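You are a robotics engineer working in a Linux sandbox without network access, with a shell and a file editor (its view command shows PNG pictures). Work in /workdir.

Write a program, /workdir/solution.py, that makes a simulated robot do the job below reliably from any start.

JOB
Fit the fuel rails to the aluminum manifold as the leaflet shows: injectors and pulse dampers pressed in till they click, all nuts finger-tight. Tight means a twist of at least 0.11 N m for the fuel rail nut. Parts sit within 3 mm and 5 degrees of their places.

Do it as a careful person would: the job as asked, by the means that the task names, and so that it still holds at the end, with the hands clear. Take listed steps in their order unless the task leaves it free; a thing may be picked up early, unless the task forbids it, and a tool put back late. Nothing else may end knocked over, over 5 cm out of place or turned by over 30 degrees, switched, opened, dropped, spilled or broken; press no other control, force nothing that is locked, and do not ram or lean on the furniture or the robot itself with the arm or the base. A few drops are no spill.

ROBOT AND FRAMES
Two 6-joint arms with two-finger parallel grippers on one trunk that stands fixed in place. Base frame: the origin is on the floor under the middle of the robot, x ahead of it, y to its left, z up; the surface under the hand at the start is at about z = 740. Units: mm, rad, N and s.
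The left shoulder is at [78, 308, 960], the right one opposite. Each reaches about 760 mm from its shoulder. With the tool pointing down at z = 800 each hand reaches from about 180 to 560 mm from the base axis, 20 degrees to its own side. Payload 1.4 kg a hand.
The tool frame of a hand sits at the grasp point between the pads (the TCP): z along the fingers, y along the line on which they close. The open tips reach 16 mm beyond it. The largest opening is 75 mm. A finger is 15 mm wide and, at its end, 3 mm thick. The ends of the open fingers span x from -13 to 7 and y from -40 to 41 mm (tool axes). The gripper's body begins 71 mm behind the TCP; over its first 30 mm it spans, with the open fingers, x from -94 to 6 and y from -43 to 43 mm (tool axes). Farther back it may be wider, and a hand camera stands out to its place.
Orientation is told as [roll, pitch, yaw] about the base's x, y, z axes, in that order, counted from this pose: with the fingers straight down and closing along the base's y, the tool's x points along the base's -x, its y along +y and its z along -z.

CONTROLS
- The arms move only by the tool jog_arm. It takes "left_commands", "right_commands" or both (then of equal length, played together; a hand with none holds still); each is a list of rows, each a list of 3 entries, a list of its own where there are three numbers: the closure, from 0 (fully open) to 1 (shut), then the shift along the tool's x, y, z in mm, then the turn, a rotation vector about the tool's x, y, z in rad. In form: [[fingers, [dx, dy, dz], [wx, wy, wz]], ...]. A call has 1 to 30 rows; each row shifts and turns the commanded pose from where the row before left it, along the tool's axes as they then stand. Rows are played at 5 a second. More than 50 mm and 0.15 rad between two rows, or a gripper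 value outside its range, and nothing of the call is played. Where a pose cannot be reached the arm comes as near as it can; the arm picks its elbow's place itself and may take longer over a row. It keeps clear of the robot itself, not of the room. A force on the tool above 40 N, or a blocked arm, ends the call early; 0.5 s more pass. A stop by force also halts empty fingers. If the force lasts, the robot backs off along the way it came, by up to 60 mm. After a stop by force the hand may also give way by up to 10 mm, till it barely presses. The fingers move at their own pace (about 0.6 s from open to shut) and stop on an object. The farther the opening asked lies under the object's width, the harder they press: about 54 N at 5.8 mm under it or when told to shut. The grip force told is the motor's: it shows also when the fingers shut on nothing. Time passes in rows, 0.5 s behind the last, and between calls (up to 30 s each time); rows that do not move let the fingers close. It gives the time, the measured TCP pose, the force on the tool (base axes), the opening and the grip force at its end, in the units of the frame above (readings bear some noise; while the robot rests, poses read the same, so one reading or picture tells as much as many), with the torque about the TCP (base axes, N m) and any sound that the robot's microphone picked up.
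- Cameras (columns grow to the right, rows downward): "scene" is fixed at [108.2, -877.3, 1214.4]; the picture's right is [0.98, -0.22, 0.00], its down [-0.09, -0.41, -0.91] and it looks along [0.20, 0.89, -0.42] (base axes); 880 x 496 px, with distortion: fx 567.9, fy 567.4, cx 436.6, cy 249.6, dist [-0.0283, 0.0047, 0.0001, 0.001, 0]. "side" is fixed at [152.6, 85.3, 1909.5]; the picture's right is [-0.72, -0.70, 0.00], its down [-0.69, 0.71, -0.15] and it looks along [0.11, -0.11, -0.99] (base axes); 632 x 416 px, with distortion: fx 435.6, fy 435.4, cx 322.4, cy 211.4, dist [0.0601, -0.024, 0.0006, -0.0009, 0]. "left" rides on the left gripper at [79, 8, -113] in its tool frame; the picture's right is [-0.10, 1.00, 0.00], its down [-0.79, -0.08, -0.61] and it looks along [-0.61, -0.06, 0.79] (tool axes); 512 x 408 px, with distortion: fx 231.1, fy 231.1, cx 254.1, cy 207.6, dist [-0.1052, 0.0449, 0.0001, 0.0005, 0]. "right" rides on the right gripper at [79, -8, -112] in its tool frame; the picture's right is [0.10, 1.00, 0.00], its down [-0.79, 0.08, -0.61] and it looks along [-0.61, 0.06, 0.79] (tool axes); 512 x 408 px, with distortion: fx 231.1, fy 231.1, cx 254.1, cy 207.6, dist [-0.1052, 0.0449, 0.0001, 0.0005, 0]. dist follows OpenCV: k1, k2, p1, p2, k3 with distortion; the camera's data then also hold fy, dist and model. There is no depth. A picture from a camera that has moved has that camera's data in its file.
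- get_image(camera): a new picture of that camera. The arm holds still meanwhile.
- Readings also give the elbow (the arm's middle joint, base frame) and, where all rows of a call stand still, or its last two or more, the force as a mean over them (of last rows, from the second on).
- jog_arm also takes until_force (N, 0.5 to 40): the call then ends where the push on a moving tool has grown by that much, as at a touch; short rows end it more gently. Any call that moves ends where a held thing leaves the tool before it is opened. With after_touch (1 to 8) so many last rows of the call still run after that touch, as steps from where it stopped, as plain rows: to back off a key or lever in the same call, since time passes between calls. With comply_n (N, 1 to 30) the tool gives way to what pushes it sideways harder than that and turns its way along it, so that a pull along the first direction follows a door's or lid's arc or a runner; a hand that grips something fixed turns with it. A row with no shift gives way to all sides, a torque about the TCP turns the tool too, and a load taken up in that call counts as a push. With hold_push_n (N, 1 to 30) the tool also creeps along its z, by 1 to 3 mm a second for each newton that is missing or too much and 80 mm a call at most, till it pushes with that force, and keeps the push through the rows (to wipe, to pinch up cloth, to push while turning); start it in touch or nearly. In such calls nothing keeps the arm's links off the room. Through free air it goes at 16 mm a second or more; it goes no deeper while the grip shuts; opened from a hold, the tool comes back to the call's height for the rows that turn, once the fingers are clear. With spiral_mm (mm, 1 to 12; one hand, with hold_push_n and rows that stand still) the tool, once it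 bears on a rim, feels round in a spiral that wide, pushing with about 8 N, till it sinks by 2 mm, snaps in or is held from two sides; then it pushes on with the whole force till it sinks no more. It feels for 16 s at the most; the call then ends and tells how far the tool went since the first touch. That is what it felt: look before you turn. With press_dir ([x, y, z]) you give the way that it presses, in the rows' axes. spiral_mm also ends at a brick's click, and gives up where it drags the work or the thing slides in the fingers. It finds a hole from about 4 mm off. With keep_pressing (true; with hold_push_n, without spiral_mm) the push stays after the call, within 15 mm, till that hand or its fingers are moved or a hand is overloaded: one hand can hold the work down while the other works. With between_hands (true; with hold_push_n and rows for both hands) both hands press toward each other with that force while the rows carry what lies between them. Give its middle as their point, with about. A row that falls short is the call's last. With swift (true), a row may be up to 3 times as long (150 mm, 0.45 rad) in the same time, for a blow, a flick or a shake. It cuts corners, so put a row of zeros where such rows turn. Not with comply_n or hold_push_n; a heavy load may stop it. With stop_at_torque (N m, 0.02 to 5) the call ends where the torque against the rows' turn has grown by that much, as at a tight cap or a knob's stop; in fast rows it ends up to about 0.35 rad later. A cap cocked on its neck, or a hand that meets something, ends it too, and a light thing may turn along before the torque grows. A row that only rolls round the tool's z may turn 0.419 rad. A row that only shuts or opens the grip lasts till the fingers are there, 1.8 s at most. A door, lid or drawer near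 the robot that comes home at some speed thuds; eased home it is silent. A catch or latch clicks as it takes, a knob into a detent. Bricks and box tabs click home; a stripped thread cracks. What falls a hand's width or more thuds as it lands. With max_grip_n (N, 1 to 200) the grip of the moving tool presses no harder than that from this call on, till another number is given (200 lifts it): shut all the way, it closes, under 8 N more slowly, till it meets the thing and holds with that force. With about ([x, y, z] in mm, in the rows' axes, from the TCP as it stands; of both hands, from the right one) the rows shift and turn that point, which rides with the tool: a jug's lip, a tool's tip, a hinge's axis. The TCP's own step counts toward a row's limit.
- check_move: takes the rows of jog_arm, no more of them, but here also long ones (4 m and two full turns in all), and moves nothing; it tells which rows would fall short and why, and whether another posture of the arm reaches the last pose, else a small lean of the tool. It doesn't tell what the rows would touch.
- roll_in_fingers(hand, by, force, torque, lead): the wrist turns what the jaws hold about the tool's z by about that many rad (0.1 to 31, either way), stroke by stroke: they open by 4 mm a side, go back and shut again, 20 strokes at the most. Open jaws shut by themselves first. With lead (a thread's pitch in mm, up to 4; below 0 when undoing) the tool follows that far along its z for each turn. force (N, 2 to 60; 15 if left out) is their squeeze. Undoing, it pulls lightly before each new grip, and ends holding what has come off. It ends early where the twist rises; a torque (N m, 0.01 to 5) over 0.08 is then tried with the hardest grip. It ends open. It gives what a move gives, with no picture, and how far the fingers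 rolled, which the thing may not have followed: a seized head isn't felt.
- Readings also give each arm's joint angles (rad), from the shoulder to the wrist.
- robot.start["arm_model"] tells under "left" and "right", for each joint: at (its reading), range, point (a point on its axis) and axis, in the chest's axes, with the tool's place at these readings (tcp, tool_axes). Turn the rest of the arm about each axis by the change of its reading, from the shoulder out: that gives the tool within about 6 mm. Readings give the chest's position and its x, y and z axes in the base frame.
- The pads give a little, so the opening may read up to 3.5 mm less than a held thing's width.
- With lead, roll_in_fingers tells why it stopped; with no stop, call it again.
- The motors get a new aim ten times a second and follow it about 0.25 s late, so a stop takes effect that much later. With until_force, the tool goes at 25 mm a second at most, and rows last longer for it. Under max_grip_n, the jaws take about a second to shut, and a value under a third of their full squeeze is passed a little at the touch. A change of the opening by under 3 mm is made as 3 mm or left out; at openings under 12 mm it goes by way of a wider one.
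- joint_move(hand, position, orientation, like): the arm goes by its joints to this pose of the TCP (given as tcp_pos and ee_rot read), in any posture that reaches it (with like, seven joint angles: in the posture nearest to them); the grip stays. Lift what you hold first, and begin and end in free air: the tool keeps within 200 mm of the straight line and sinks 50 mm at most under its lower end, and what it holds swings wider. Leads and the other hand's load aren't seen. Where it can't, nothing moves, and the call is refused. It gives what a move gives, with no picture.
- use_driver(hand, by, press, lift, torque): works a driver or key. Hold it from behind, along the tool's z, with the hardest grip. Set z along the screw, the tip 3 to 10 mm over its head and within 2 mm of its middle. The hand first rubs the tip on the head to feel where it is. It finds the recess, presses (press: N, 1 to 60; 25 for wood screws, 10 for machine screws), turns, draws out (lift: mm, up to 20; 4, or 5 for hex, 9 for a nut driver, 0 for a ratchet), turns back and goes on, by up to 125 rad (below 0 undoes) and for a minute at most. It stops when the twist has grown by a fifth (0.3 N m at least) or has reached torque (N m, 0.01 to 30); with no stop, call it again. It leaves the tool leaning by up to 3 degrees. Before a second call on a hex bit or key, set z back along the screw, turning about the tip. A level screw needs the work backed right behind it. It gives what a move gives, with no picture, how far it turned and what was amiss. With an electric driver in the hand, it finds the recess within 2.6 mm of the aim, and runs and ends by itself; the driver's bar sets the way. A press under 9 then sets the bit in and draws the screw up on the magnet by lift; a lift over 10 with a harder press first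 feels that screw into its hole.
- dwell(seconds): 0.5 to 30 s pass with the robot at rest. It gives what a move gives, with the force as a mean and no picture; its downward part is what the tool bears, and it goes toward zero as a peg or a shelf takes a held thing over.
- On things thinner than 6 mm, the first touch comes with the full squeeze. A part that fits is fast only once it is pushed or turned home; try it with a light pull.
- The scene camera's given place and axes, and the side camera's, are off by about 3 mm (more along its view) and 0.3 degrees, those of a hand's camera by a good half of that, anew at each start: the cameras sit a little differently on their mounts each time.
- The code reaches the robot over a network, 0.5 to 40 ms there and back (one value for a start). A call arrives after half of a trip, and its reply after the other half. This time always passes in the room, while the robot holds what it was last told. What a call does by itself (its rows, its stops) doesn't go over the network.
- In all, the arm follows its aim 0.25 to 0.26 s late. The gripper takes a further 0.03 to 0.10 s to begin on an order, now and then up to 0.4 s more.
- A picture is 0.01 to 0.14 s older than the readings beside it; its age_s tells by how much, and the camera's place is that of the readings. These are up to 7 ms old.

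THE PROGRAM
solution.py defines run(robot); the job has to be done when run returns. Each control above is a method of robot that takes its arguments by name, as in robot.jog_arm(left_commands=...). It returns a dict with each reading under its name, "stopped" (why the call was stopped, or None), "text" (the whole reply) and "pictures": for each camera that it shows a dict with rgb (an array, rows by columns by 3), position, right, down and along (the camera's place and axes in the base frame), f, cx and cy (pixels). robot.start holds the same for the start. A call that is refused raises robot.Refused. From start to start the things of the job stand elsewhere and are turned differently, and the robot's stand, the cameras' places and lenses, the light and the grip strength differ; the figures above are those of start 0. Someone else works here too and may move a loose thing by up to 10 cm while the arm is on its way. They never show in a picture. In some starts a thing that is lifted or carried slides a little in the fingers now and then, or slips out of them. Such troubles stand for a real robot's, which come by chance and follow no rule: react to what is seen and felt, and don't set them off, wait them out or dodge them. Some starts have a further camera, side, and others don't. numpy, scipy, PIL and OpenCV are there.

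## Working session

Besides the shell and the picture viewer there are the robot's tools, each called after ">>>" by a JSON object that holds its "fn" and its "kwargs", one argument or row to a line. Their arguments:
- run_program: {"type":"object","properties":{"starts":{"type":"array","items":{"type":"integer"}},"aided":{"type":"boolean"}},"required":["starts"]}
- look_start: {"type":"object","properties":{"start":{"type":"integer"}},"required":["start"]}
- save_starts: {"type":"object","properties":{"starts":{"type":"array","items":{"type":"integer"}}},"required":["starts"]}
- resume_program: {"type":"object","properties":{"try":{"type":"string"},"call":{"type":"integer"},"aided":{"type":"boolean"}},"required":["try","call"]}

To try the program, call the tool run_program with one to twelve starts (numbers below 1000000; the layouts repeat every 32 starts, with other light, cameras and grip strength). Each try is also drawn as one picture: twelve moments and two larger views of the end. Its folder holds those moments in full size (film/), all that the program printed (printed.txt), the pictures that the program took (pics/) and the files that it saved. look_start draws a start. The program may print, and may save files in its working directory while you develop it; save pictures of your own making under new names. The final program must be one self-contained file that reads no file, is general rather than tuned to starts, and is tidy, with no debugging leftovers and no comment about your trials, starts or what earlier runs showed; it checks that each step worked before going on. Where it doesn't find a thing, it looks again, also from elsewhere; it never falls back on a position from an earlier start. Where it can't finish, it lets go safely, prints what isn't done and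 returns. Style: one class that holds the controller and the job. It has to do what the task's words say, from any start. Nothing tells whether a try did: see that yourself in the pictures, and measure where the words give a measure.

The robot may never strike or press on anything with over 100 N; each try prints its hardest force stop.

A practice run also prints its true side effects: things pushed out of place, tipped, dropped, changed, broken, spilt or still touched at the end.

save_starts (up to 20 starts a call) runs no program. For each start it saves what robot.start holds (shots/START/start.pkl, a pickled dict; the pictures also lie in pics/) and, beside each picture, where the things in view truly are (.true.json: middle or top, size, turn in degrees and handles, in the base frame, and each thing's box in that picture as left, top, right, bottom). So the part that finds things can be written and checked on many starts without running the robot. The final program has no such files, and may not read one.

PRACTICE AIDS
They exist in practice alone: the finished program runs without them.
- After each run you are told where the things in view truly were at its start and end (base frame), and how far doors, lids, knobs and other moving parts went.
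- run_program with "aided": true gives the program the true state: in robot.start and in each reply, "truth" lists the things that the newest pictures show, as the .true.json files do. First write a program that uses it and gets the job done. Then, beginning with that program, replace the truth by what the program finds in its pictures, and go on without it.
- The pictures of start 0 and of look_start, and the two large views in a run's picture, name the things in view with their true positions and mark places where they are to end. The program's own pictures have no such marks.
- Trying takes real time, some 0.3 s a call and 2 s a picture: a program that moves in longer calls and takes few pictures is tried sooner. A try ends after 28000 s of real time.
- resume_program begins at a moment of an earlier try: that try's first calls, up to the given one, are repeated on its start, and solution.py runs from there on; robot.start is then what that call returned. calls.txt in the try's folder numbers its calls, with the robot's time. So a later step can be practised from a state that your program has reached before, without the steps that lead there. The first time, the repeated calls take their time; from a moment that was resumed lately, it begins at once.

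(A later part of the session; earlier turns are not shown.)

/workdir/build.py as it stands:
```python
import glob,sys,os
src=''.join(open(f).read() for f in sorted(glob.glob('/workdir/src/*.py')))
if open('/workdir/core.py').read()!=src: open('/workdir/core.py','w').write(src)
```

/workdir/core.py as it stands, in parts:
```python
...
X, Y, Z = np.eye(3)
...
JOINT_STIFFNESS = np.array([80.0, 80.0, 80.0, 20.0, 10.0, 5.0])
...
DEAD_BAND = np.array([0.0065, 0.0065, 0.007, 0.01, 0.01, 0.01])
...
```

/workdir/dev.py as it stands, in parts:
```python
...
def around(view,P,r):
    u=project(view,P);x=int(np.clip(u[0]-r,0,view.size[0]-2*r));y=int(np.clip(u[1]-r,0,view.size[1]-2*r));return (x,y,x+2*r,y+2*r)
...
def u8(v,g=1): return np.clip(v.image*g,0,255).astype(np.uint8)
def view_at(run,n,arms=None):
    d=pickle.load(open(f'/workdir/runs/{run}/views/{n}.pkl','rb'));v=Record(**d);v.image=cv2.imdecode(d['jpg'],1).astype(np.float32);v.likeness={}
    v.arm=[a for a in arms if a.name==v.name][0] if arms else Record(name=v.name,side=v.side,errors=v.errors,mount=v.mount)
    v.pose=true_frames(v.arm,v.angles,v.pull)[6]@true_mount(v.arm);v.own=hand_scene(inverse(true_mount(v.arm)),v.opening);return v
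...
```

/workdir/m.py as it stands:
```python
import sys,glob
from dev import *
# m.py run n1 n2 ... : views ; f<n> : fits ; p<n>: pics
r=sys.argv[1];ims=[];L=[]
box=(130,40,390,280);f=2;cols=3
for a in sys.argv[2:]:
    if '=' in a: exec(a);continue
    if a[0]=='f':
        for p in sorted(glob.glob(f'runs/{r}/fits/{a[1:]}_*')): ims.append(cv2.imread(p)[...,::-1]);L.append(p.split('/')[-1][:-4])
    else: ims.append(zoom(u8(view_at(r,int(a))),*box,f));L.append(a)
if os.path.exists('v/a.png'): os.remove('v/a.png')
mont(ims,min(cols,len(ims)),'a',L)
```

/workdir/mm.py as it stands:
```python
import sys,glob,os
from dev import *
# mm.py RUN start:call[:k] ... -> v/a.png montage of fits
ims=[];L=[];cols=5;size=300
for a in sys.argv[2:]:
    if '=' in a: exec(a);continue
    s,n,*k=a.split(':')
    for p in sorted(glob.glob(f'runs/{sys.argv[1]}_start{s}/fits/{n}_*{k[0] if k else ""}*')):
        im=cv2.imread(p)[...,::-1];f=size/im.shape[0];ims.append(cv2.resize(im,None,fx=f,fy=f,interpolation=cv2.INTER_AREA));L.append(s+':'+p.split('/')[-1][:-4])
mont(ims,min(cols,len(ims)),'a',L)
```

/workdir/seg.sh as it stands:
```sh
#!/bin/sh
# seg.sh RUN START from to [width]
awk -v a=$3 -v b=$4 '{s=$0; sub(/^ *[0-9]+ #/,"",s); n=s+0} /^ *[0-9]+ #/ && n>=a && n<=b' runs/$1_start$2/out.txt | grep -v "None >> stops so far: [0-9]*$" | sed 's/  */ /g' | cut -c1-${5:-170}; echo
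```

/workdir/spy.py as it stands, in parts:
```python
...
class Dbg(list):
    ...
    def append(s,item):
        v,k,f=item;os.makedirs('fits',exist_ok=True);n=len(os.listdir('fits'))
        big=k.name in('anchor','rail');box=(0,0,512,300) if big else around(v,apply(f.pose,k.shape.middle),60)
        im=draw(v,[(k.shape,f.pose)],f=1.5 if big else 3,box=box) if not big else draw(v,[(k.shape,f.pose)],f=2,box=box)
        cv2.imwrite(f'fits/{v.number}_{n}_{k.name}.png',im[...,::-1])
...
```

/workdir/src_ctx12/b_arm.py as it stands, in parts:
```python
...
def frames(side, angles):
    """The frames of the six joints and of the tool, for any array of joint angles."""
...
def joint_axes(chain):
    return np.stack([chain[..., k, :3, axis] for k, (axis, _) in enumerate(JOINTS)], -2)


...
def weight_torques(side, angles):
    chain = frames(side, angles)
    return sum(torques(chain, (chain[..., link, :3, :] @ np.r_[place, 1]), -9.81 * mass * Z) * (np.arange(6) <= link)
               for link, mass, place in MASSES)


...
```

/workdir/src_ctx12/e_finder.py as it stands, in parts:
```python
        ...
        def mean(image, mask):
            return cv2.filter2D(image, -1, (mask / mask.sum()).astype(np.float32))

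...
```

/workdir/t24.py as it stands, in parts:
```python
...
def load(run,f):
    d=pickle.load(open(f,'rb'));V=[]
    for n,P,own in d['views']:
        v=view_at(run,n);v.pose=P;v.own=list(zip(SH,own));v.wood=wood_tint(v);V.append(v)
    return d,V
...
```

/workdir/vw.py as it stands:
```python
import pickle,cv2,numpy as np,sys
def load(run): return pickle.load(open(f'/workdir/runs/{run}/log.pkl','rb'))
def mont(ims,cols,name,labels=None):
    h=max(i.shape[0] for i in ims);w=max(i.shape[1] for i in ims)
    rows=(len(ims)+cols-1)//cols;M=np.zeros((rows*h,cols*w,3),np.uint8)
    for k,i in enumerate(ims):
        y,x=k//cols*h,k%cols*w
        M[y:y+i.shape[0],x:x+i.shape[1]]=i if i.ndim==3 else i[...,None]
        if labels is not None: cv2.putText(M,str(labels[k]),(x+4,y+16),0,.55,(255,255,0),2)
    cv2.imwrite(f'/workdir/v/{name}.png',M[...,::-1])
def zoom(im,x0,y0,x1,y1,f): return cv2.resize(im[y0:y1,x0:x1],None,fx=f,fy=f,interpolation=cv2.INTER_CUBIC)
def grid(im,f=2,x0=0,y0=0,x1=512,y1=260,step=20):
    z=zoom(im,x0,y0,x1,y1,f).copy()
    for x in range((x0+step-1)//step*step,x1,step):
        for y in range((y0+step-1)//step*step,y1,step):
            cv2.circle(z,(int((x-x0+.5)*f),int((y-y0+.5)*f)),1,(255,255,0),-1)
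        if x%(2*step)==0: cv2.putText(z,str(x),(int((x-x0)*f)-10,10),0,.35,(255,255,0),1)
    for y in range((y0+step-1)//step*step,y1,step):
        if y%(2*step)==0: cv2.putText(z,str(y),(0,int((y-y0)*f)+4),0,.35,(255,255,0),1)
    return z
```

```bash
cd /workdir && cat > t40.py <<'EOF'
from dev import *
import itertools
np.set_printoptions(precision=2,linewidth=200)
S=[]
for s in (41,40,36,33,38):
    D=[d for d in pickle.load(open(f'runs/039_start{s}/lag.pkl','rb')) if d['tag']!='dwell']
    A=np.array([d['angles'] for d in D]);ch=frames(1,A)
    J=np.cross(joint_axes(ch),ch[:,6,None,:3,3]-ch[:,:6,:3,3])
    S.append((D,A,weight_torques(1,A),J))
def ev(gd,gf,cl,gt,th,c3=.03,c16=.16,leak=0,ext=False):
    E=[];X=[]
    for D,A,W,J in S:
        dr=np.zeros(6);fr=DEAD_BAND.copy()
        for d,a,w,j in zip(D,A,W,J):
            lag=dr-c3*w/JOINT_STIFFNESS+d['ways']*(fr+c16*np.abs(w)/JOINT_STIFFNESS)
            m=(d['goal']-d['before'])*d['ways']>th;r=(d['trail']-lag)
            if d['tag']!='travel': E.append((r*((d['goal']-d['before'])*d['ways']>.004))@j);X.append(a[2]<-.55)
            r=np.clip(r,-cl,cl)*m*(gt if d['tag']=='travel' else 1)
            dr=dr*(1-leak)+gd*r;fr=np.clip(fr+gf*d['ways']*r,.3*DEAD_BAND,2*DEAD_BAND)
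    E=np.array(E);X=np.array(X);return np.sqrt((E[~X]**2).mean(0)),np.sqrt((E[X]**2).mean(0)),np.linalg.norm(E,axis=1).mean().round(3)
print('now',ev(.15,.07,.008,1,.004))
for gd in(0,.08,.15,.25,.35,.5):
    for gf in(0,.03,.07,.15): print(gd,gf,ev(gd,gf,.012,1,.004))
for k in dict(cl=.004),dict(cl=.02),dict(gt=0),dict(gt=.5),dict(gt=2),dict(th=.0015),dict(th=.008),dict(c3=0),dict(c3=.06),dict(c16=.12),dict(c16=.19),dict(leak=.03),dict(leak=.1):
    print(k,ev(**{**dict(gd=.25,gf=.07,cl=.012,gt=1,th=.004),**k}))
EOF
python3 t40.py
```

```text
now (array([1.35, 0.89, 2.23]), array([1.46, 1.14, 3.85]), np.float64(2.605))
0 0 (array([1.77, 1.16, 3.49]), array([1.69, 1.31, 4.61]), np.float64(3.65))
0 0.03 (array([1.56, 0.97, 2.71]), array([1.7 , 1.3 , 4.14]), np.float64(3.008))
0 0.07 (array([1.56, 0.96, 2.68]), array([1.72, 1.33, 4.14]), np.float64(2.996))
0 0.15 (array([1.55, 0.95, 2.7 ]), array([1.75, 1.34, 4.24]), np.float64(3.039))
0.08 0 (array([1.56, 1.05, 2.5 ]), array([1.49, 1.18, 4.12]), np.float64(2.906))
0.08 0.03 (array([1.37, 0.91, 2.29]), array([1.45, 1.13, 3.85]), np.float64(2.651))
0.08 0.07 (array([1.35, 0.89, 2.25]), array([1.46, 1.14, 3.84]), np.float64(2.625))
0.08 0.15 (array([1.34, 0.9 , 2.21]), array([1.51, 1.17, 3.92]), np.float64(2.63))
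0.15 0 (array([1.55, 1.04, 2.47]), array([1.48, 1.17, 4.1 ]), np.float64(2.877))
0.15 0.03 (array([1.36, 0.91, 2.26]), array([1.42, 1.12, 3.81]), np.float64(2.614))
0.15 0.07 (array([1.35, 0.89, 2.22]), array([1.43, 1.11, 3.79]), np.float64(2.585))
0.15 0.15 (array([1.35, 0.9 , 2.19]), array([1.47, 1.14, 3.84]), np.float64(2.581))
0.25 0 (array([1.53, 1.02, 2.42]), array([1.47, 1.18, 4.1 ]), np.float64(2.829))
0.25 0.03 (array([1.35, 0.9 , 2.18]), array([1.42, 1.12, 3.79]), np.float64(2.543))
0.25 0.07 (array([1.33, 0.88, 2.16]), array([1.41, 1.11, 3.75]), np.float64(2.516))
0.25 0.15 (array([1.34, 0.9 , 2.14]), array([1.43, 1.13, 3.76]), np.float64(2.51))
0.35 0 (array([1.52, 1.  , 2.36]), array([1.48, 1.2 , 4.09]), np.float64(2.777))
0.35 0.03 (array([1.32, 0.88, 2.11]), array([1.43, 1.13, 3.78]), np.float64(2.47))
0.35 0.07 (array([1.32, 0.88, 2.1 ]), array([1.41, 1.12, 3.72]), np.float64(2.445))
0.35 0.15 (array([1.33, 0.9 , 2.11]), array([1.42, 1.13, 3.72]), np.float64(2.444))
0.5 0 (array([1.5 , 0.99, 2.3 ]), array([1.5 , 1.22, 4.1 ]), np.float64(2.709))
0.5 0.03 (array([1.3 , 0.88, 2.03]), array([1.45, 1.16, 3.79]), np.float64(2.39))
0.5 0.07 (array([1.3 , 0.88, 2.03]), array([1.43, 1.14, 3.71]), np.float64(2.368))
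0.5 0.15 (array([1.33, 0.91, 2.08]), array([1.44, 1.15, 3.71]), np.float64(2.383))
{'cl': 0.004} (array([1.36, 0.91, 2.29]), array([1.5 , 1.16, 3.96]), np.float64(2.653))
{'cl': 0.02} (array([1.35, 0.89, 2.15]), array([1.37, 1.08, 3.68]), np.float64(2.501))
{'gt': 0} (array([1.37, 0.91, 2.27]), array([1.46, 1.16, 4.05]), np.float64(2.657))
{'gt': 0.5} (array([1.34, 0.89, 2.2 ]), array([1.42, 1.12, 3.85]), np.float64(2.564))
{'gt': 2} (array([1.38, 0.92, 2.19]), array([1.42, 1.13, 3.63]), np.float64(2.517))
{'th': 0.0015} (array([1.33, 0.87, 2.15]), array([1.4 , 1.1 , 3.69]), np.float64(2.503))
{'th': 0.008} (array([1.44, 0.96, 2.43]), array([1.4 , 1.1 , 3.76]), np.float64(2.684))
{'c3': 0} (array([1.32, 0.88, 2.2 ]), array([1.42, 1.11, 3.76]), np.float64(2.526))
{'c3': 0.06} (array([1.36, 0.89, 2.15]), array([1.41, 1.11, 3.77]), np.float64(2.533))
{'c16': 0.12} (array([1.29, 0.85, 2.09]), array([1.39, 1.08, 3.63]), np.float64(2.453))
{'c16': 0.19} (array([1.41, 0.94, 2.3 ]), array([1.46, 1.16, 4.03]), np.float64(2.656))
{'leak': 0.03} (array([1.29, 0.84, 2.11]), array([1.41, 1.11, 3.68]), np.float64(2.457))
{'leak': 0.1} (array([1.27, 0.81, 2.08]), array([1.42, 1.12, 3.63]), np.float64(2.425))
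```

```bash
cd /workdir && for s in 32 33 35 36 37 38 42 43; do echo "== $s"; grep -E "MISHAP|thud|crack|CHECKPOINT" runs/038_start$s/out.txt | sed 's/  */ /g; s/MISHAP//; s/CHECKPOINT [0-9]*/CP/' | cut -c1-75 | tr '\n' ';' ; echo; done
```

```text
== 32
 188 #92 CP bearings; 471 #245  fetch the part isn't where it was; 883 #476 CP injector;1036 #569  fetch the part isn't where it was;1049 #579  fetch no part is within reach;1156 #637 CP spacer;1254 #693 CP rail;2450 #1189 CP nut;2484 #1212  deliver the part doesn't click;2544 #1251 CP damper;
== 33
 199 #92 CP bearings; 948 #519 CP injector;1103 #616 CP spacer;1183 #664 CP rail;1586 #838  tighten the fingers don't get round the nut;2164 #1075 jog_arm None >> heard: thud;2174 #1079  tighten the nut isn't in its place;2332 #1158  deliver the part has left the fingers;2622 #1297 CP nut;2735 #1365 CP damper;
== 35
 182 #87 CP bearings; 575 #296  fetch the part isn't where it was; 954 #500 CP injector;1077 #578  fetch the part isn't where it was;1130 #606 CP spacer;1214 #657 CP rail;1939 #947  tighten the nut isn't in its place;2091 #1028 jog_arm None >> heard: thud;2757 #1308 CP nut;2834 #1353 CP damper;
== 36
 180 #86 CP bearings; 956 #531 CP injector;1026 #566  fetch out of reach;1159 #652 CP spacer;1180 #662  deliver the part has left the fingers;1187 #668  fetch the part isn't where it was;1213 #687  fetch the part isn't where it was;1224 #690  fetch the part isn't where it was;1256 #705  deliver out of reach;1350 #758  deliver the part has left the fingers;1397 #779  deliver no clear way;1420 #793 CP rail;1975 #1069  deliver the part doesn't go into its place;2044 #1103  deliver the part doesn't go into its place;2110 #1136  deliver the part doesn't go into its place;2362 #1240  tighten out of reach;2363 #1241  back_off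 out of reach;2365 #1243  tighten the place for the part isn't where it was;2414 #1264  tighten out of reach;2415 #1265  back_off out of reach;2532 #1313  tighten stopped in row 9 (left hand): the held thing left the t;2536 #1317  tighten the place for the part has moved;2538 #1318  back_off out of reach;2542 #1320  tighten the place for the part has moved;2550 #1327  tighten the fingers don't get round the nut;2636 #1375  tighten stopped in row 9 (left hand): the held thing left the t;2669 #1393  tighten stopped in row 11 (right hand): the held thing left the;3373 #1715 CP nut;3506 #1793 CP damper;
== 37
 170 #80 CP bearings; 468 #241  fetch the fingers didn't meet the part as they should; 968 #523 CP injector;1122 #623 CP spacer;1208 #672 CP rail;2172 #1063  tighten stopped in row 6 (left hand): the held thing left the t;2482 #1196 CP nut;2731 #1334  deliver the part doesn't go into its place;2833 #1389  deliver the part doesn't go into its place;2956 #1456  deliver the part doesn't go into its place;3054 #1514  deliver the part doesn't go into its place;3118 #1550 jog_arm stopped in row 2 (left hand): the held thing left the to;3120 #1551  deliver the part has left the fingers;3126 #1555  finish the damper isn't in its place;3175 #1579  fetch the fingers didn't meet the part as they should;3195 #1586  fetch the part isn't where it was;3254 #1611 CP damper;
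== 38
 181 #89 CP bearings; 871 #487 CP injector;1119 #631  fetch no part is within reach;1207 #676  fetch no part is within reach;1213 #680  fetch the part isn't where it was;1226 #687  fetch no part is within reach;1226 #687  fetch no part is within reach;1337 #728  fetch no part is within reach;1391 #748 CP spacer;1478 #803 CP rail;2688 #1310 CP nut;2788 #1380 CP damper;
== 42
 206 #94 CP bearings; 718 #378  deliver the part isn't seen in the fingers; 721 #380  deliver the part isn't seen in the fingers; 723 #382  deliver the part isn't seen in the fingers; 969 #525 CP injector;1111 #620 CP spacer;1192 #665 CP rail;2378 #1157 CP nut;2450 #1207 CP damper;
== 43
 160 #80 CP bearings; 892 #484 CP injector;1037 #573  fetch no part is within reach;1158 #620  fetch no part is within reach;1158 #620  fetch no part is within reach;1158 #620  fetch no part is within reach;1285 #672  fetch no part is within reach;1335 #691  fetch the part isn't where it was;1380 #718 CP spacer;1471 #767 CP rail;2835 #1328 CP nut;2902 #1373 CP damper;
```

```bash
cd /workdir && sh seg.sh 038 36 1195 1335 135 | grep -vE "settle|sweep" | cut -c1-135 | head -75
```

```text
2227 #1196 stroke 7.6 -0.1 [-1.11 -0.09 0.29] [12.2 12.2] 0.07 0
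2245 #1202 stroke 7.2 -0.2 [ 0.25 -0.57 -2.35] [12.2 12.2] 0.06 0
2262 #1208 stroke 6.8 -0.3 [-0.64 0.62 -0.69] [12.2 12.2] 0.08 0
2277 #1212 stroke 6.3 -0.4 [ 0.05 -0.7 0.58] [12. 12.] 0.12 0
2284 #1215 anchor 0.51 217 [ 4.74 -3.61 2.65 0.17 -0.08 0.13]
2284 #1215 seated nut [0.32 1. 0.8 ] [-0.12 0.33 -1.99 -0.04 0. -0. ]
2293 #1218 stroke 5.9 -0.5 [0.01 0.4 1.92] [12.2 12.2] 0.1 0
2309 #1223 stroke 5.5 -0.6 [-0.32 -0.58 -0.01] [12. 12.] 0.09 0
2325 #1228 stroke 5.1 -0.7 [-0.65 -0.19 -1.25] [12.2 12. ] 0.1 0
2340 #1232 stroke 4.7 -0.8 [0.61 0.59 0.11] [12.2 12.2] 0.09 0
2355 #1237 stroke 4.3 -0.9 [-0.58 0.1 0.97] [12.2 12.2] 0.08 0
2362 #1240 anchor 0.36 224 [11.96 -3.04 3.51 0.73 -0.21 0.79]
2362 #1240 seated nut [0.25 1. 0.77] [ 0.26 -0.39 -0.63 0. 0. 0. ]
2362 #1240 MISHAP tighten out of reach
2363 #1241 MISHAP back_off out of reach
2363 #1241 STROKES left [400. 120. -48.]
2365 #1243 anchor 0.09 131 [ 1.69 -7.26 -0.26 -0.04 0.04 -0.42]
2365 #1243 MISHAP tighten the place for the part isn't where it was
2372 #1248 manifold [np.float64(0.6317154213547176)] [502.04 43.91 740. ] 0.007363342130660939
2372 #1248 STROKES left [400. 120. -36.]
2377 #1250 anchor 0.65 189 [ 3.97 -3.18 1.55 0.14 0.17 -0.04]
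2377 #1250 seated nut [0.37 0.87 0.93] [ 0.09 0.09 -4.7 -0.02 -0.02 -0. ]
2389 #1255 stroke 6.4 0.0 [-0.47 1.66 -4.34] [12. 12.] 0.08 0
2405 #1260 stroke 6.0 -0.1 [ 0.51 -0.28 1.29] [12.2 12.2] 0.11 0
2414 #1264 MISHAP tighten out of reach
2415 #1265 MISHAP back_off out of reach
2415 #1265 STROKES left [400. 120. -48.]
2418 #1267 anchor 0.62 140 [-0.44 -1.91 0.88 -0.05 0.23 0.09]
2418 #1267 seated nut [0.39 0.76 0.83] [ 0.05 -0.04 -6.41 -0. -0.01 0. ]
2430 #1273 stroke 5.5 0.0 [0.42 0.11 3.71] [12.2 12.2] 0.12 0
2449 #1280 stroke 5.1 -0.1 [-0.47 0.52 0.77] [12. 12.] 0.08 0
2466 #1286 stroke 4.7 -0.2 [-0.47 -0.67 0.07] [12. 12.] 0.06 0
2484 #1294 stroke 4.3 -0.3 [ 0.2 -1.26 3.26] [12.2 12.2] 0.09 0
2501 #1300 stroke 3.9 -0.4 [-0.44 -0.17 0.3 ] [12. 12.] 0.04 0
2508 #1303 anchor 0.56 194 [-0.78 -1.17 -0. 0.17 0.06 -0.05]
2508 #1303 seated nut [0.3 0.76 0.66] [-0.15 0.28 -7.79 -0.01 0.02 -0. ]
2519 #1308 stroke 3.5 -0.5 [ 0.39 -0.17 3.44] [12.2 13.1] 0.27 0
2528 #1312 jog_arm stopped in row 9 (left hand): the held thing left the tool; the commanded pose is now the measured one >> stopped in
2532 #1313 MISHAP tighten stopped in row 9 (left hand): the held thing left the tool; the commanded pose is now the measured one
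2534 #1315 STROKES left [370. 60. -24.]
2536 #1317 anchor 0.56 205 [ 5.83 -2.34 2.81 -0.24 -0.17 -0. ]
2536 #1317 MISHAP tighten the place for the part has moved
2538 #1318 MISHAP back_off out of reach
2538 #1318 STROKES left [400. 120. -48.]
2542 #1320 anchor 0.46 141 [-6.54 1.58 0.57 -0.1 0.4 -0.15]
2542 #1320 MISHAP tighten the place for the part has moved
2544 #1322 STROKES left [400. 120. -36.]
2546 #1324 anchor 0.69 174 [ 4.95 -0.77 1.41 0.03 0.13 0.08]
2546 #1324 seated nut [0.43 0.68 0.87] [ 0.18 -0.29 -7.85 0.02 0.01 -0. ]
2550 #1327 MISHAP tighten the fingers don't get round the nut
2552 #1329 STROKES left [370. 60. -24.]
2555 #1331 anchor 0.61 207 [ 5.28 -0.4 1.21 -0.03 0.09 0.27]
2555 #1331 seated nut [0.44 0.78 0.95] [ 0.02 -0.1 -8.56 0.01 0. 0. ]
```

```bash
cd /workdir && python3 mm.py 038 36:1215:anchor 36:1240:anchor 36:1243:anchor 36:1317:anchor 36:1320:anchor 36:1324:anchor cols=3 size=330; sh seg.sh 038 36 1335 1420 135 | grep -vE "settle|sweep" | cut -c1-120 | head -40
```

```text
2564 #1336 stroke 3.0 0.0 [-0.4 0.16 1.14] [13.6 13.3] 0.1 0
2574 #1341 stroke 2.8 -0.1 [ 0.73 -0.25 2.06] [13.6 13.6] 0.06 0
2592 #1352 stroke 2.6 -2 [-0.21 0.81 -1.63] [13.6 13.6] 0.1 0
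2601 #1356 stroke 2.4 -1.0 [-1.05 0.87 -0.87] [13.6 13.6] 0.08 0
2610 #1360 stroke 2.2 -1.0 [-0.09 0.99 0.59] [13.6 13.6] 0.1 0
2622 #1367 stroke 2.0 -1.0 [ 2.15 -0.32 3.31] [13.6 13.6] 0.09 0
2632 #1374 jog_arm stopped in row 9 (left hand): the held thing left the tool; the commanded pose is now the measured on
2636 #1375 MISHAP tighten stopped in row 9 (left hand): the held thing left the tool; the commanded pose is now the meas
2638 #1377 STROKES right [ 70. 40. -54.]
2649 #1380 anchor 0.86 164 [-0.75 0.93 -0.11 -0.04 0.07 0.34]
2649 #1380 seated nut [0.4 0.67 0.79] [-0.31 0.09 -7.94 -0.03 0.01 -0. ]
2656 #1385 stroke 1.8 0.0 [ 3.08 -0.43 5.03] [13.3 13.8] 0.3 0
2666 #1392 jog_arm stopped in row 11 (right hand): the held thing left the tool; the commanded pose is now the measured 
2669 #1393 MISHAP tighten stopped in row 11 (right hand): the held thing left the tool; the commanded pose is now the me
2672 #1395 STROKES left [335. 60. -54.]
2681 #1398 anchor 0.45 157 [-1.34 -0.68 -0.39 -0.01 -0.03 -0.07]
2681 #1398 seated nut [0.29 0.7 0.93] [-0.07 -0.07 -8.49 0. -0. 0. ]
2691 #1403 stroke 1.7 0.0 [1.92 2.13 0.02] [13.8 13.6] 0.28 0
2706 #1412 stroke 1.4 -0.1 [1.98 2.27 1.35] [13.8 13.8 12.2 13.6] 0.31 1
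```

View /workdir/v/a.png

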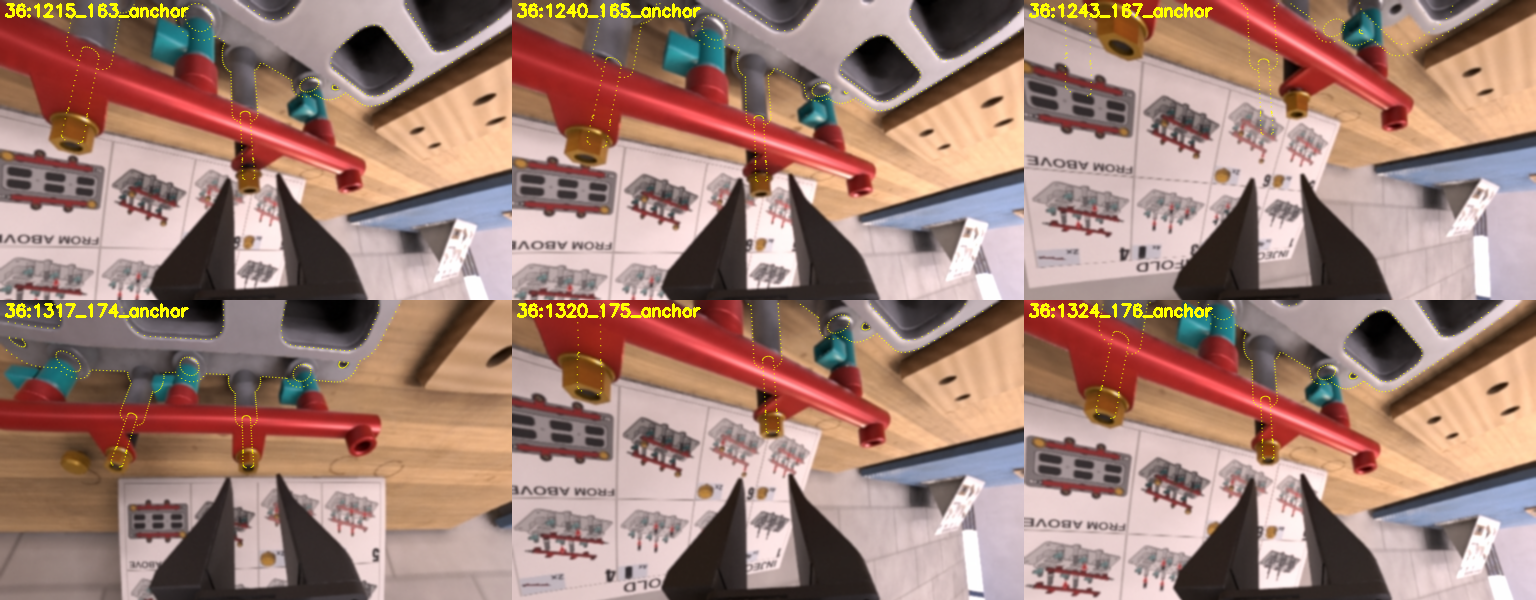

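```bash
cd /workdir && sh seg.sh 038 37 1196 1400 135 | grep -vE "sweep" | cut -c1-125 | awk '/PLAN damper/{n++} n>=2 || /PLAN|DONE/' | head -50
```

```text
2482 #1196 DONE nut
2482 #1196 PLAN damper [11.85] l@[ 283 -260] t180 l50 w30.3 | l@[308 552] t90 l40 w30.3 | l@[308 552] t90 l40 w30.3 | l@seat[
2499 #1208 PLAN 8.8 l@[308 552] t90 l40 w29.0 | l@[308 552] t90 l40 w30.3 | l@seat[508 213] t0 l50 w30.3
2521 #1216 PLAN damper [4.09] l@[311 553] t90 l40 w30.3 | l@seat[508 213] t0 l50 w30.3
2530 #1221 confirm damper 0.78 [0.75 0.89] [-2.32 -1.55 0.73]
2532 #1222 settle 1 [-1.47 0.22 0.2 ]
2536 #1225 settle 2 [-0.37 -0.56 -0.65]
2538 #1226 shut 29.0 30.4 18 [-0.66 -0.59 -0.3 ]
2539 #1228 grasp 0 0.8 51 [ 0.65 0.05 -0.23] [0.11 0.14 0.19]
2539 #1228 PLAN 1.5 l@seat[508 213] t0 l50 w29.0
2545 #1230 anchor 0.83 429 [-1.82 -0.23 0.39 0.03 -0.02 -0.34]
2545 #1230 grasp 7 0.43 52 [-0.31 -0.13 0.08] [-0.05 0.34 -0.21]
2549 #1233 settle 3 [ 0.79 -0.83 3.23]
2550 #1234 peck 1 -0.97 [-0.2 0. 0. ] [ 0.94 -0.44 -2.9 ] [-1.3 1. 2.9]
2551 #1235 deeper [ 0.74 -1.03 -3.22] [-4.4 0.4 3.7]
2554 #1236 wriggle [ 0.35 -0.12 -8.27] [-3.3 -0.9 2.4]
2554 #1236 IN damper 1 [ 0.27 0.26 -8.27]
2555 #1237 down [ 1.13 -0.35 2.08 1.86 -0.02 0. ] [-1.1 0.4 3.1]
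2557 #1238 press 8.0 -0.4 [-0.05 0.75 -2.44 0.63 0.22 0.05] [-2. 0. 7.3]
2558 #1239 press 16.0 -3.5 [-0.84 1.29 -5.43 1.22 0.48 0.11] [-1.2 -0.6 13.5]
2558 #1240 jog_arm None >> heard: snap
2559 #1240 press 24.0 -7.7 [-1.37 2.05 -9.59 1.57 1. 0.27] [-0.4 0.9 22.6]
2564 #1243 DONE damper
2638 #1284 inspect damper [ 240.13 -265.74 755.16] 0.41 {('damper', 0): 12, ('damper', -1): 10, ('damper', 1): 12}
2643 #1286 inspect damper [ 236.88 -271.86 755.02] 0.85 {('damper', -1): 3, ('damper', 0): 12, ('damper', 1): 9}
2649 #1288 inspect damper [ 243.1 -266.07 755.19] 0.51 {('damper', -1): 6, ('damper', 0): 12, ('damper', 1): 12}
2649 #1288 PLAN damper [4.16] r@[ 221 -267] t90 l24 w30.3 | r@seat[376 -23] t0 l66 w30.3
2657 #1291 confirm damper 0.34 [0.34] [ 1.18 -0.07 -0.06]
2660 #1294 settle 3 [ 0.33 -1.14 0.07]
2663 #1296 shut 30.4 30.4 18 [-0.41 0. 0.13]
2664 #1298 grasp 7 0.29 62 [-0.02 -0.12 -0.22] [ 0.19 3.7 -0.25]
2664 #1298 PLAN 1.5 r@seat[376 -23] t0 l66 w30.4
2672 #1301 anchor 0.5 170 [-0.88 0.09 0.36 -0. 0.01 -0.27]
2672 #1301 grasp 7 0.25 64 [ 0.49 -0.17 0.41] [ 0.08 0.2 -0. ]
2676 #1304 settle 3 [1.14 0.67 0.8 ]
2678 #1305 peck 1 0.04 [-0.6 0. 0. ] [ 1.25 0.82 -0.41] [-1.4 -0.3 5. ]
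2681 #1306 wriggle [ 1.82 0.78 -0.81] [-1.3 -1. 6. ]
2684 #1307 wriggle [ 1.25 1.15 -0.93] [-0.4 0.3 4.4]
2688 #1311 settle 3 [0.58 1.38 0.86]
2690 #1312 peck 2 0.04 [-1.92 -0.41 0. ] [1.13 1.06 0.04] [-2.3 -2.8 4.9]
2693 #1313 wriggle [ 0.87 1.26 -0.37] [-1.5 -3.3 3.3]
2696 #1314 wriggle [ 0.41 1.51 -0.28] [-1.6 -0.9 4.5]
2700 #1318 settle 3 [0.24 2.62 1.67]
2702 #1319 peck 3 0.04 [-2.83 -0.76 0. ] [ 0.48 1.24 -0.03] [-0.7 -1.6 4.6]
2705 #1320 wriggle [-0.19 1.54 -0.6 ] [-0.9 -1.1 4.5]
2708 #1321 wriggle [-0.43 1.79 -0.61] [-1.5 -2.3 3.3]
2712 #1325 settle 3 [1.24 2.35 1.72]
2714 #1326 peck 4 0.04 [-3.46 -1.07 0. ] [-0.5 1.07 0.07] [-3.1 -5. 4.9]
2717 #1327 wriggle [ 0.23 0.33 -0.56] [0.1 0. 3.4]
2720 #1328 wriggle [ 0.01 0.71 -0.68] [-0.5 -2. 3.9]
```

```bash
cd /workdir && sh seg.sh 038 43 540 718 170 | grep -E "PLAN|MISHAP|inspect|gone|DONE|confirm" | cut -c1-150; grep -A22 PARTS runs/038_start43/out.txt | grep spacer; echo; sh seg.sh 038 38 560 748 170 | grep -E "PLAN|MISHAP|inspect|gone|DONE|confirm" | cut -c1-150;  grep -A22 PARTS runs/038_start38/out.txt | grep spacer
```

```text
 995 #547 DONE spacer
 995 #547 PLAN spacer [3.58] r@[ 622 -416] t0 l40 w15.2 | r@seat[ 412 -150] t0 l40 w15.2
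1008 #551 confirm spacer 0.66 [0.45 0.88] [-1.31 1.4 0.34]
1018 #560 PLAN 1.5 r@seat[ 412 -150] t0 l40 w14.4
1037 #573 DONE spacer
1037 #573 inspect spacer [641.79 -97.42 747.62] 0.58 {('spacer', 1): 10, ('spacer', 0): 12}
1037 #573 MISHAP fetch no part is within reach
1037 #573 inspect spacer [641.79 -97.42 747.62] 0.58 {('spacer', 1): 10, ('spacer', 0): 12}
1158 #620 MISHAP fetch no part is within reach
1158 #620 inspect spacer [641.79 -97.42 747.62] 0.58 {('spacer', 1): 10, ('spacer', 0): 12}
1158 #620 MISHAP fetch no part is within reach
1158 #620 inspect spacer [641.79 -97.42 747.62] 0.58 {('spacer', 1): 10, ('spacer', 0): 12}
1158 #620 MISHAP fetch no part is within reach
1158 #620 inspect spacer [641.79 -97.42 747.62] 0.58 {('spacer', 1): 10, ('spacer', 0): 12}
1285 #672 MISHAP fetch no part is within reach
1285 #672 PLAN spacer [38.01] r@[ 628 -109] t90 l33 w15.1 | r@[ 345 -198] t90 l33 w15.1 | r@[ 345 -162] t90 l50 w15.2 | r@seat[412 -60] t0 l40 w15.2
1311 #676 confirm spacer 0.35 [0.33 0.41] [0.85 2.38 1.06]
1318 #682 PLAN 12.4 r@[ 345 -198] t90 l32 w12.7 | r@[ 345 -162] t90 l50 w15.2 | r@seat[412 -60] t0 l40 w15.2
1331 #687 PLAN spacer [5.37] r@[ 345 -162] t90 l50 w15.2 | r@seat[412 -60] t0 l40 w15.2
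1335 #691 confirm spacer 0.23 [0.34 0.21] [ 0.42 -0.9 -0.25]
1335 #691 MISHAP fetch the part isn't where it was
1335 #691 PLAN spacer [6.58] l@[ 345 -192] t0 l40 w15.2 | l@seat[412 -60] t0 l40 w15.2
1351 #697 confirm spacer 0.85 [0.85 0.87] [-0.25 1.42 1.09]
1359 #704 PLAN 1.5 l@seat[412 -60] t0 l39 w14.9
1380 #718 DONE spacer
1380 #718 PLAN rail [3.83 3.85] r@[ 307 -413] t1 l22 w16.5 | r@seat[ 568 -105] t0 l21 w16.5
  spacer [ 681. -165.  759.] up 1.0 m 0.83 w 0.70 
  spacer [642. -97. 748.] up -0.0 m 0.66 w 0.58 
  spacer [ 613. -352.  759.] up 1.0 m 0.79 w 0.66 
  spacer [ 622. -416.  759.] up 1.0 m 0.83 w 0.68 

 992 #563 PLAN 1.5 r@seat[309 -45] t0 l11 w14.5
1014 #577 DONE spacer
1119 #631 inspect spacer [295.83 207.18 747.63] 0.13 {('spacer', 0): 12}
1119 #631 MISHAP fetch no part is within reach
1207 #676 MISHAP fetch no part is within reach
1207 #676 PLAN spacer [16.08] r@[ 578 -234] t90 l12 w15.2 | r@[ 376 -471] t90 l12 w15.2 | r@[ 376 -471] t90 l50 w15.2 | r@seat[308 45] t0 l40 w15.2
1211 #678 confirm spacer 0.0 [0.] [ 0.48 -0.04 0.01]
1213 #680 gone spacer [ 546.13 -215.74 747.62]
1213 #680 inspect spacer [ 562.23 -224.85 747.63] 0.1 {('spacer', 1): 9, ('spacer', 0): 12}
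1213 #680 MISHAP fetch the part isn't where it was
1226 #687 inspect spacer [490.31 13.59 747.6 ] 0.21 {('spacer', 0): 12}
1226 #687 MISHAP fetch no part is within reach
1226 #687 inspect spacer [490.31 13.59 747.6 ] 0.21 {('spacer', 0): 12}
1226 #687 MISHAP fetch no part is within reach
1226 #687 inspect spacer [490.31 13.59 747.6 ] 0.21 {('spacer', 0): 12}
1337 #728 MISHAP fetch no part is within reach
1337 #728 PLAN spacer [3.86] r@[ 186 -226] t0 l24 w15.2 | r@seat[308 45] t0 l24 w15.2
1363 #730 confirm spacer 0.6 [0.62] [0.58 0.09 0.01]
1368 #735 PLAN 1.5 r@seat[308 45] t0 l24 w14.2
1391 #748 DONE spacer
1391 #748 PLAN rail [3.91 4.03] r@[ 251 -157] t0 l35 w16.5 | r@seat[464 1] t0 l35 w16.5
  spacer [ 550. -331.  759.] up 1.0 m 0.67 w 0.56 
  spacer [ 222. -442.  759.] up 1.0 m 0.62 w 0.54 
  spacer [ 518. -437.  758.] up 1.0 m 0.81 w 0.59 
```

```bash
cd /workdir && ls runs/038_start37/film | tail -5; python3 - <<'EOF'
from dev import *
import glob
ims=[];L=[]
for s in (32,33,35,36,37,38,42,43):
    ns=sorted(int(p.split('/')[-1][:-4]) for p in glob.glob(f'runs/038_start{s}/views/*.pkl'))
    p=sorted(glob.glob(f'runs/038_start{s}/film/*'))[-1]
    print(s,p,cv2.imread(p).shape)
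EOF
sh seg.sh 038 37 1500 1611 135 | grep -vE "sweep|settle|wriggle|peck" | cut -c1-135 | head -40
```

```text
07_1417s.png
08_1747s.png
09_2154s.png
10_2945s.png
11_3258s.png
32 runs/038_start32/film/11_2549s.png (400, 640, 3)
33 runs/038_start33/film/11_2744s.png (400, 640, 3)
35 runs/038_start35/film/11_2843s.png (400, 640, 3)
36 runs/038_start36/film/11_3511s.png (400, 640, 3)
37 runs/038_start37/film/11_3258s.png (400, 640, 3)
38 runs/038_start38/film/11_2793s.png (400, 640, 3)
42 runs/038_start42/film/11_2454s.png (400, 640, 3)
43 runs/038_start43/film/11_2906s.png (400, 640, 3)
3054 #1514 MISHAP deliver the part doesn't go into its place
3055 #1515 PLAN 1.5 l@seat[376 -23] t0 l32 w28.3
3060 #1517 anchor 0.85 119 [-1.71 0.57 -0.02 -0.06 -0.18 -0.07]
3060 #1517 grasp 7 0.31 56 [-0.56 -0.13 0.49] [ 0.44 1.59 -0.23]
3065 #1519 aside 25 [-0.32 -0.69 0.65] 0.75 1.0
3068 #1520 anchor 0.65 230 [ 0.55 4.33 -1.97 0.04 0.2 -0.28]
3068 #1520 depth 1.17 2.7
3075 #1525 deeper [-0.06 -1.23 -2.44] [ 2.1 -0.3 6.3]
3112 #1547 deeper [-0.69 -0.72 -2.09] [ 3.1 -0.6 6.6]
3118 #1550 jog_arm stopped in row 2 (left hand): the held thing left the tool; the commanded pose is now the measured one >> heard: thu
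3120 #1551 MISHAP deliver the part has left the fingers
3126 #1555 anchor 0.84 67 [-2.03 -0.43 0.72 0.02 -0.07 -0.13]
3126 #1555 seated damper [0.01 0.96 0. ] [ 0. 0.02 2.7 -0.07 0.01 -0. ]
3126 #1555 MISHAP finish the damper isn't in its place
3145 #1564 inspect damper [463.1 -88.16 753.47] 0.8 {('damper', -1): 5, ('damper', 0): 12, ('damper', 1): 10}
3151 #1566 inspect damper [470.14 -89.47 755.14] 0.28 {('damper', -1): 2, ('damper', 0): 12, ('damper', 1): 10}
3153 #1568 inspect damper [469.75 -89.84 755.08] 0.35 {('damper', 0): 12, ('damper', -1): 2, ('damper', 1): 10}
3153 #1568 PLAN damper [8.14] r@[480 -76] t90 l45 w30.3 | r@seat[376 -23] t0 l45 w30.3
3166 #1572 confirm damper 0.36 [0.4 0.42] [-0.93 -1.34 -0.23]
3175 #1579 shut 17.1 30.4 9 [-6.2 -0.86 0.16]
3175 #1579 MISHAP fetch the fingers didn't meet the part as they should
3177 #1581 PLAN damper [12.64] l@[478 -76] t90 l34 w30.3 | l@seat[376 -23] t0 l58 w30.3
3195 #1586 confirm damper 0.22 [0.32 0.2 ] [-5.14 -0.89 -1.05]
3195 #1586 MISHAP fetch the part isn't where it was
3195 #1586 PLAN damper [15.65] r@[448 -77] t90 l27 w30.4 | r@seat[376 -23] t0 l63 w30.4
3218 #1590 confirm damper 0.43 [0.49] [0.92 1.55 0.22]
3226 #1596 shut 29.0 30.4 10 [-0.29 -0.55 2.71]
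3227 #1598 grasp 0 0.62 67 [-0.85 -0.1 0.94] [ 0. -0.29 -0.05]
3227 #1598 PLAN 1.6 r@seat[376 -23] t0 l63 w29.0
3240 #1601 anchor 0.84 326 [-0.38 -1.09 0.53 -0.03 0.05 -0.47]
3240 #1601 grasp 7 0.4 67 [ 0.07 0.02 -0.13] [-0.03 -0.17 -0.11]
3244 #1604 deeper [ 0.11 0.65 -7.59] [ 1.2 -0.3 3.6]
3244 #1604 IN damper 1 [ 0.55 -0.37 -7.59]
3245 #1605 down [ 0.53 0.59 2.31 1.58 -0.64 0.67] [-5.8 -0.4 3.7]
3246 #1606 press 8.0 0.3 [ 0.36 -1.68 -2. -0.57 -0.71 0.28] [-1.2 0.6 6.6]
3248 #1607 press 16.0 -1.9 [-0.09 -1.97 -4.1 -1.11 -0.71 0.34] [-4.1 1.2 14.4]
3248 #1608 jog_arm None >> heard: snap
3249 #1608 press 24.0 -4.5 [-0.35 -1.34 -6.73 -1.55 -1.02 0.69] [ 2.3 2.1 20.2]
3254 #1611 DONE damper
3254 #1611 CHECKPOINT 1611 damper
```

```bash
cd /workdir && python3 m.py 038_start37 "box=(170,70,340,230)" f=1.8 cols=5 1284 1286 1288 1291 1298 1301 1517 1520 1564 1566; sh seg.sh 038 37 1243 1288 135 | grep -E "sweep" | wc -l; grep -A22 PARTS runs/038_start37/out.txt | grep damper; grep -E "(gone|inspect) damper" runs/038_start37/out.txt | head -8 | cut -c1-140
```

```text
19
  damper [ 244. -264.  755.] up -0.0 m 0.70 w 1.00 
  damper [ 283. -260.  754.] up -1.0 m 0.57 w 0.76
 170 #80    inspect damper [ 283.29 -256.81  753.43] 0.76 {('damper', 1): 10, ('damper', 0): 7, ('damper', -1): 12}
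1225 #678    inspect damper [ 283.3  -259.53  754.03] 0.96 {('damper', 0): 6, ('damper', 1): 7, ('damper', -1): 12}
1228 #680    inspect damper [ 243.49 -264.69  755.54] 0.15 {('damper', -1): 0, ('damper', 0): 12, ('damper', 1): 12}
1245 #687    inspect damper [ 284.01 -258.73  754.17] 1.0 {('damper', 0): 7, ('damper', 1): 8, ('damper', -1): 12}
1250 #689    inspect damper [ 240.46 -267.09  753.53] 0.95 {('damper', -1): 6, ('damper', 0): 10, ('damper', 1): 12}
1258 #692    inspect damper [ 240.17 -266.47  753.55] 0.15 {('damper', -1): 6, ('damper', 0): 10, ('damper', 1): 12}
2521 #1216    inspect damper [315.  540.  755.2] 0.98 {('damper', -1): 3, ('damper', 0): 12}
2638 #1284    inspect damper [ 240.13 -265.74  755.16] 0.41 {('damper', 0): 12, ('damper', -1): 10, ('damper', 1): 12}Traceback (most recent call last):
  File "/workdir/m.py", line 10, in <module>
    else: ims.append(zoom(u8(view_at(r,int(a))),*box,f));L.append(a)
                             ~~~~~~~^^^^^^^^^^
  File "/workdir/dev.py", line 62, in view_at
    d=pickle.load(open(f'/workdir/runs/{run}/views/{n}.pkl','rb'));v=Record(**d);v.image=cv2.imdecode(d['jpg'],1).astype(np.float32);v.likeness={}
                  ~~~~^^^^^^^^^^^^^^^^^^^^^^^^^^^^^^^^^^^^^^^^^^^
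FileNotFoundError: [Errno 2] No such file or directory: '/workdir/runs/038_start37/views/1520.pkl'
```

View /workdir/v/a.png

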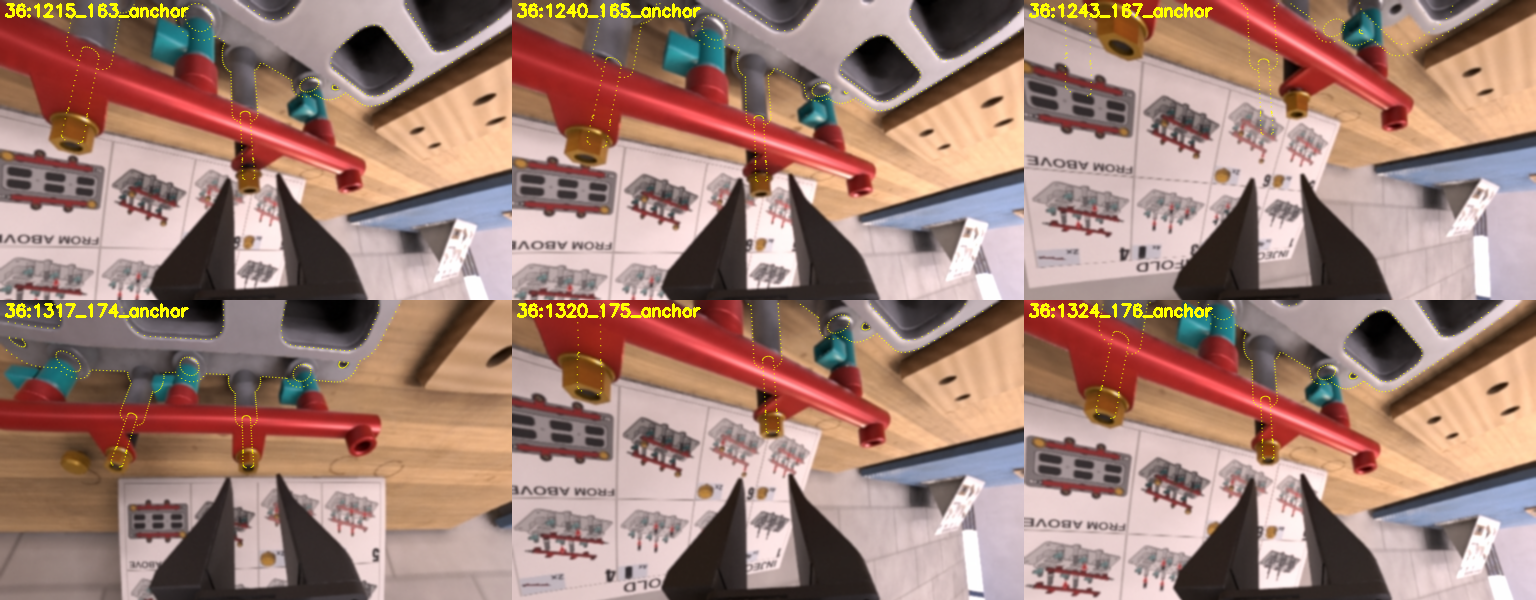

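```bash
cd /workdir && python3 - <<'EOF'
from dev import *
ims=[];L=[]
for n,p in [(680,(243,-265,755)),(689,(243,-265,755)),(692,(243,-265,755)),(1284,(243,-265,755)),(1286,(243,-265,755)),(1288,(243,-265,755)),(1291,(243,-265,755)),(1298,None),(1301,None),(1517,None),(1564,(468,-89,755)),(1566,(468,-89,755))]:
    v=view_at('038_start37',n);b=around(v,np.array(p),50) if p else (205,110,305,210)
    ims.append(zoom(u8(v),*b,2.5));L.append(str(n))
mont(ims,6,'a',L)
EOF
```

```text
(no output)
```

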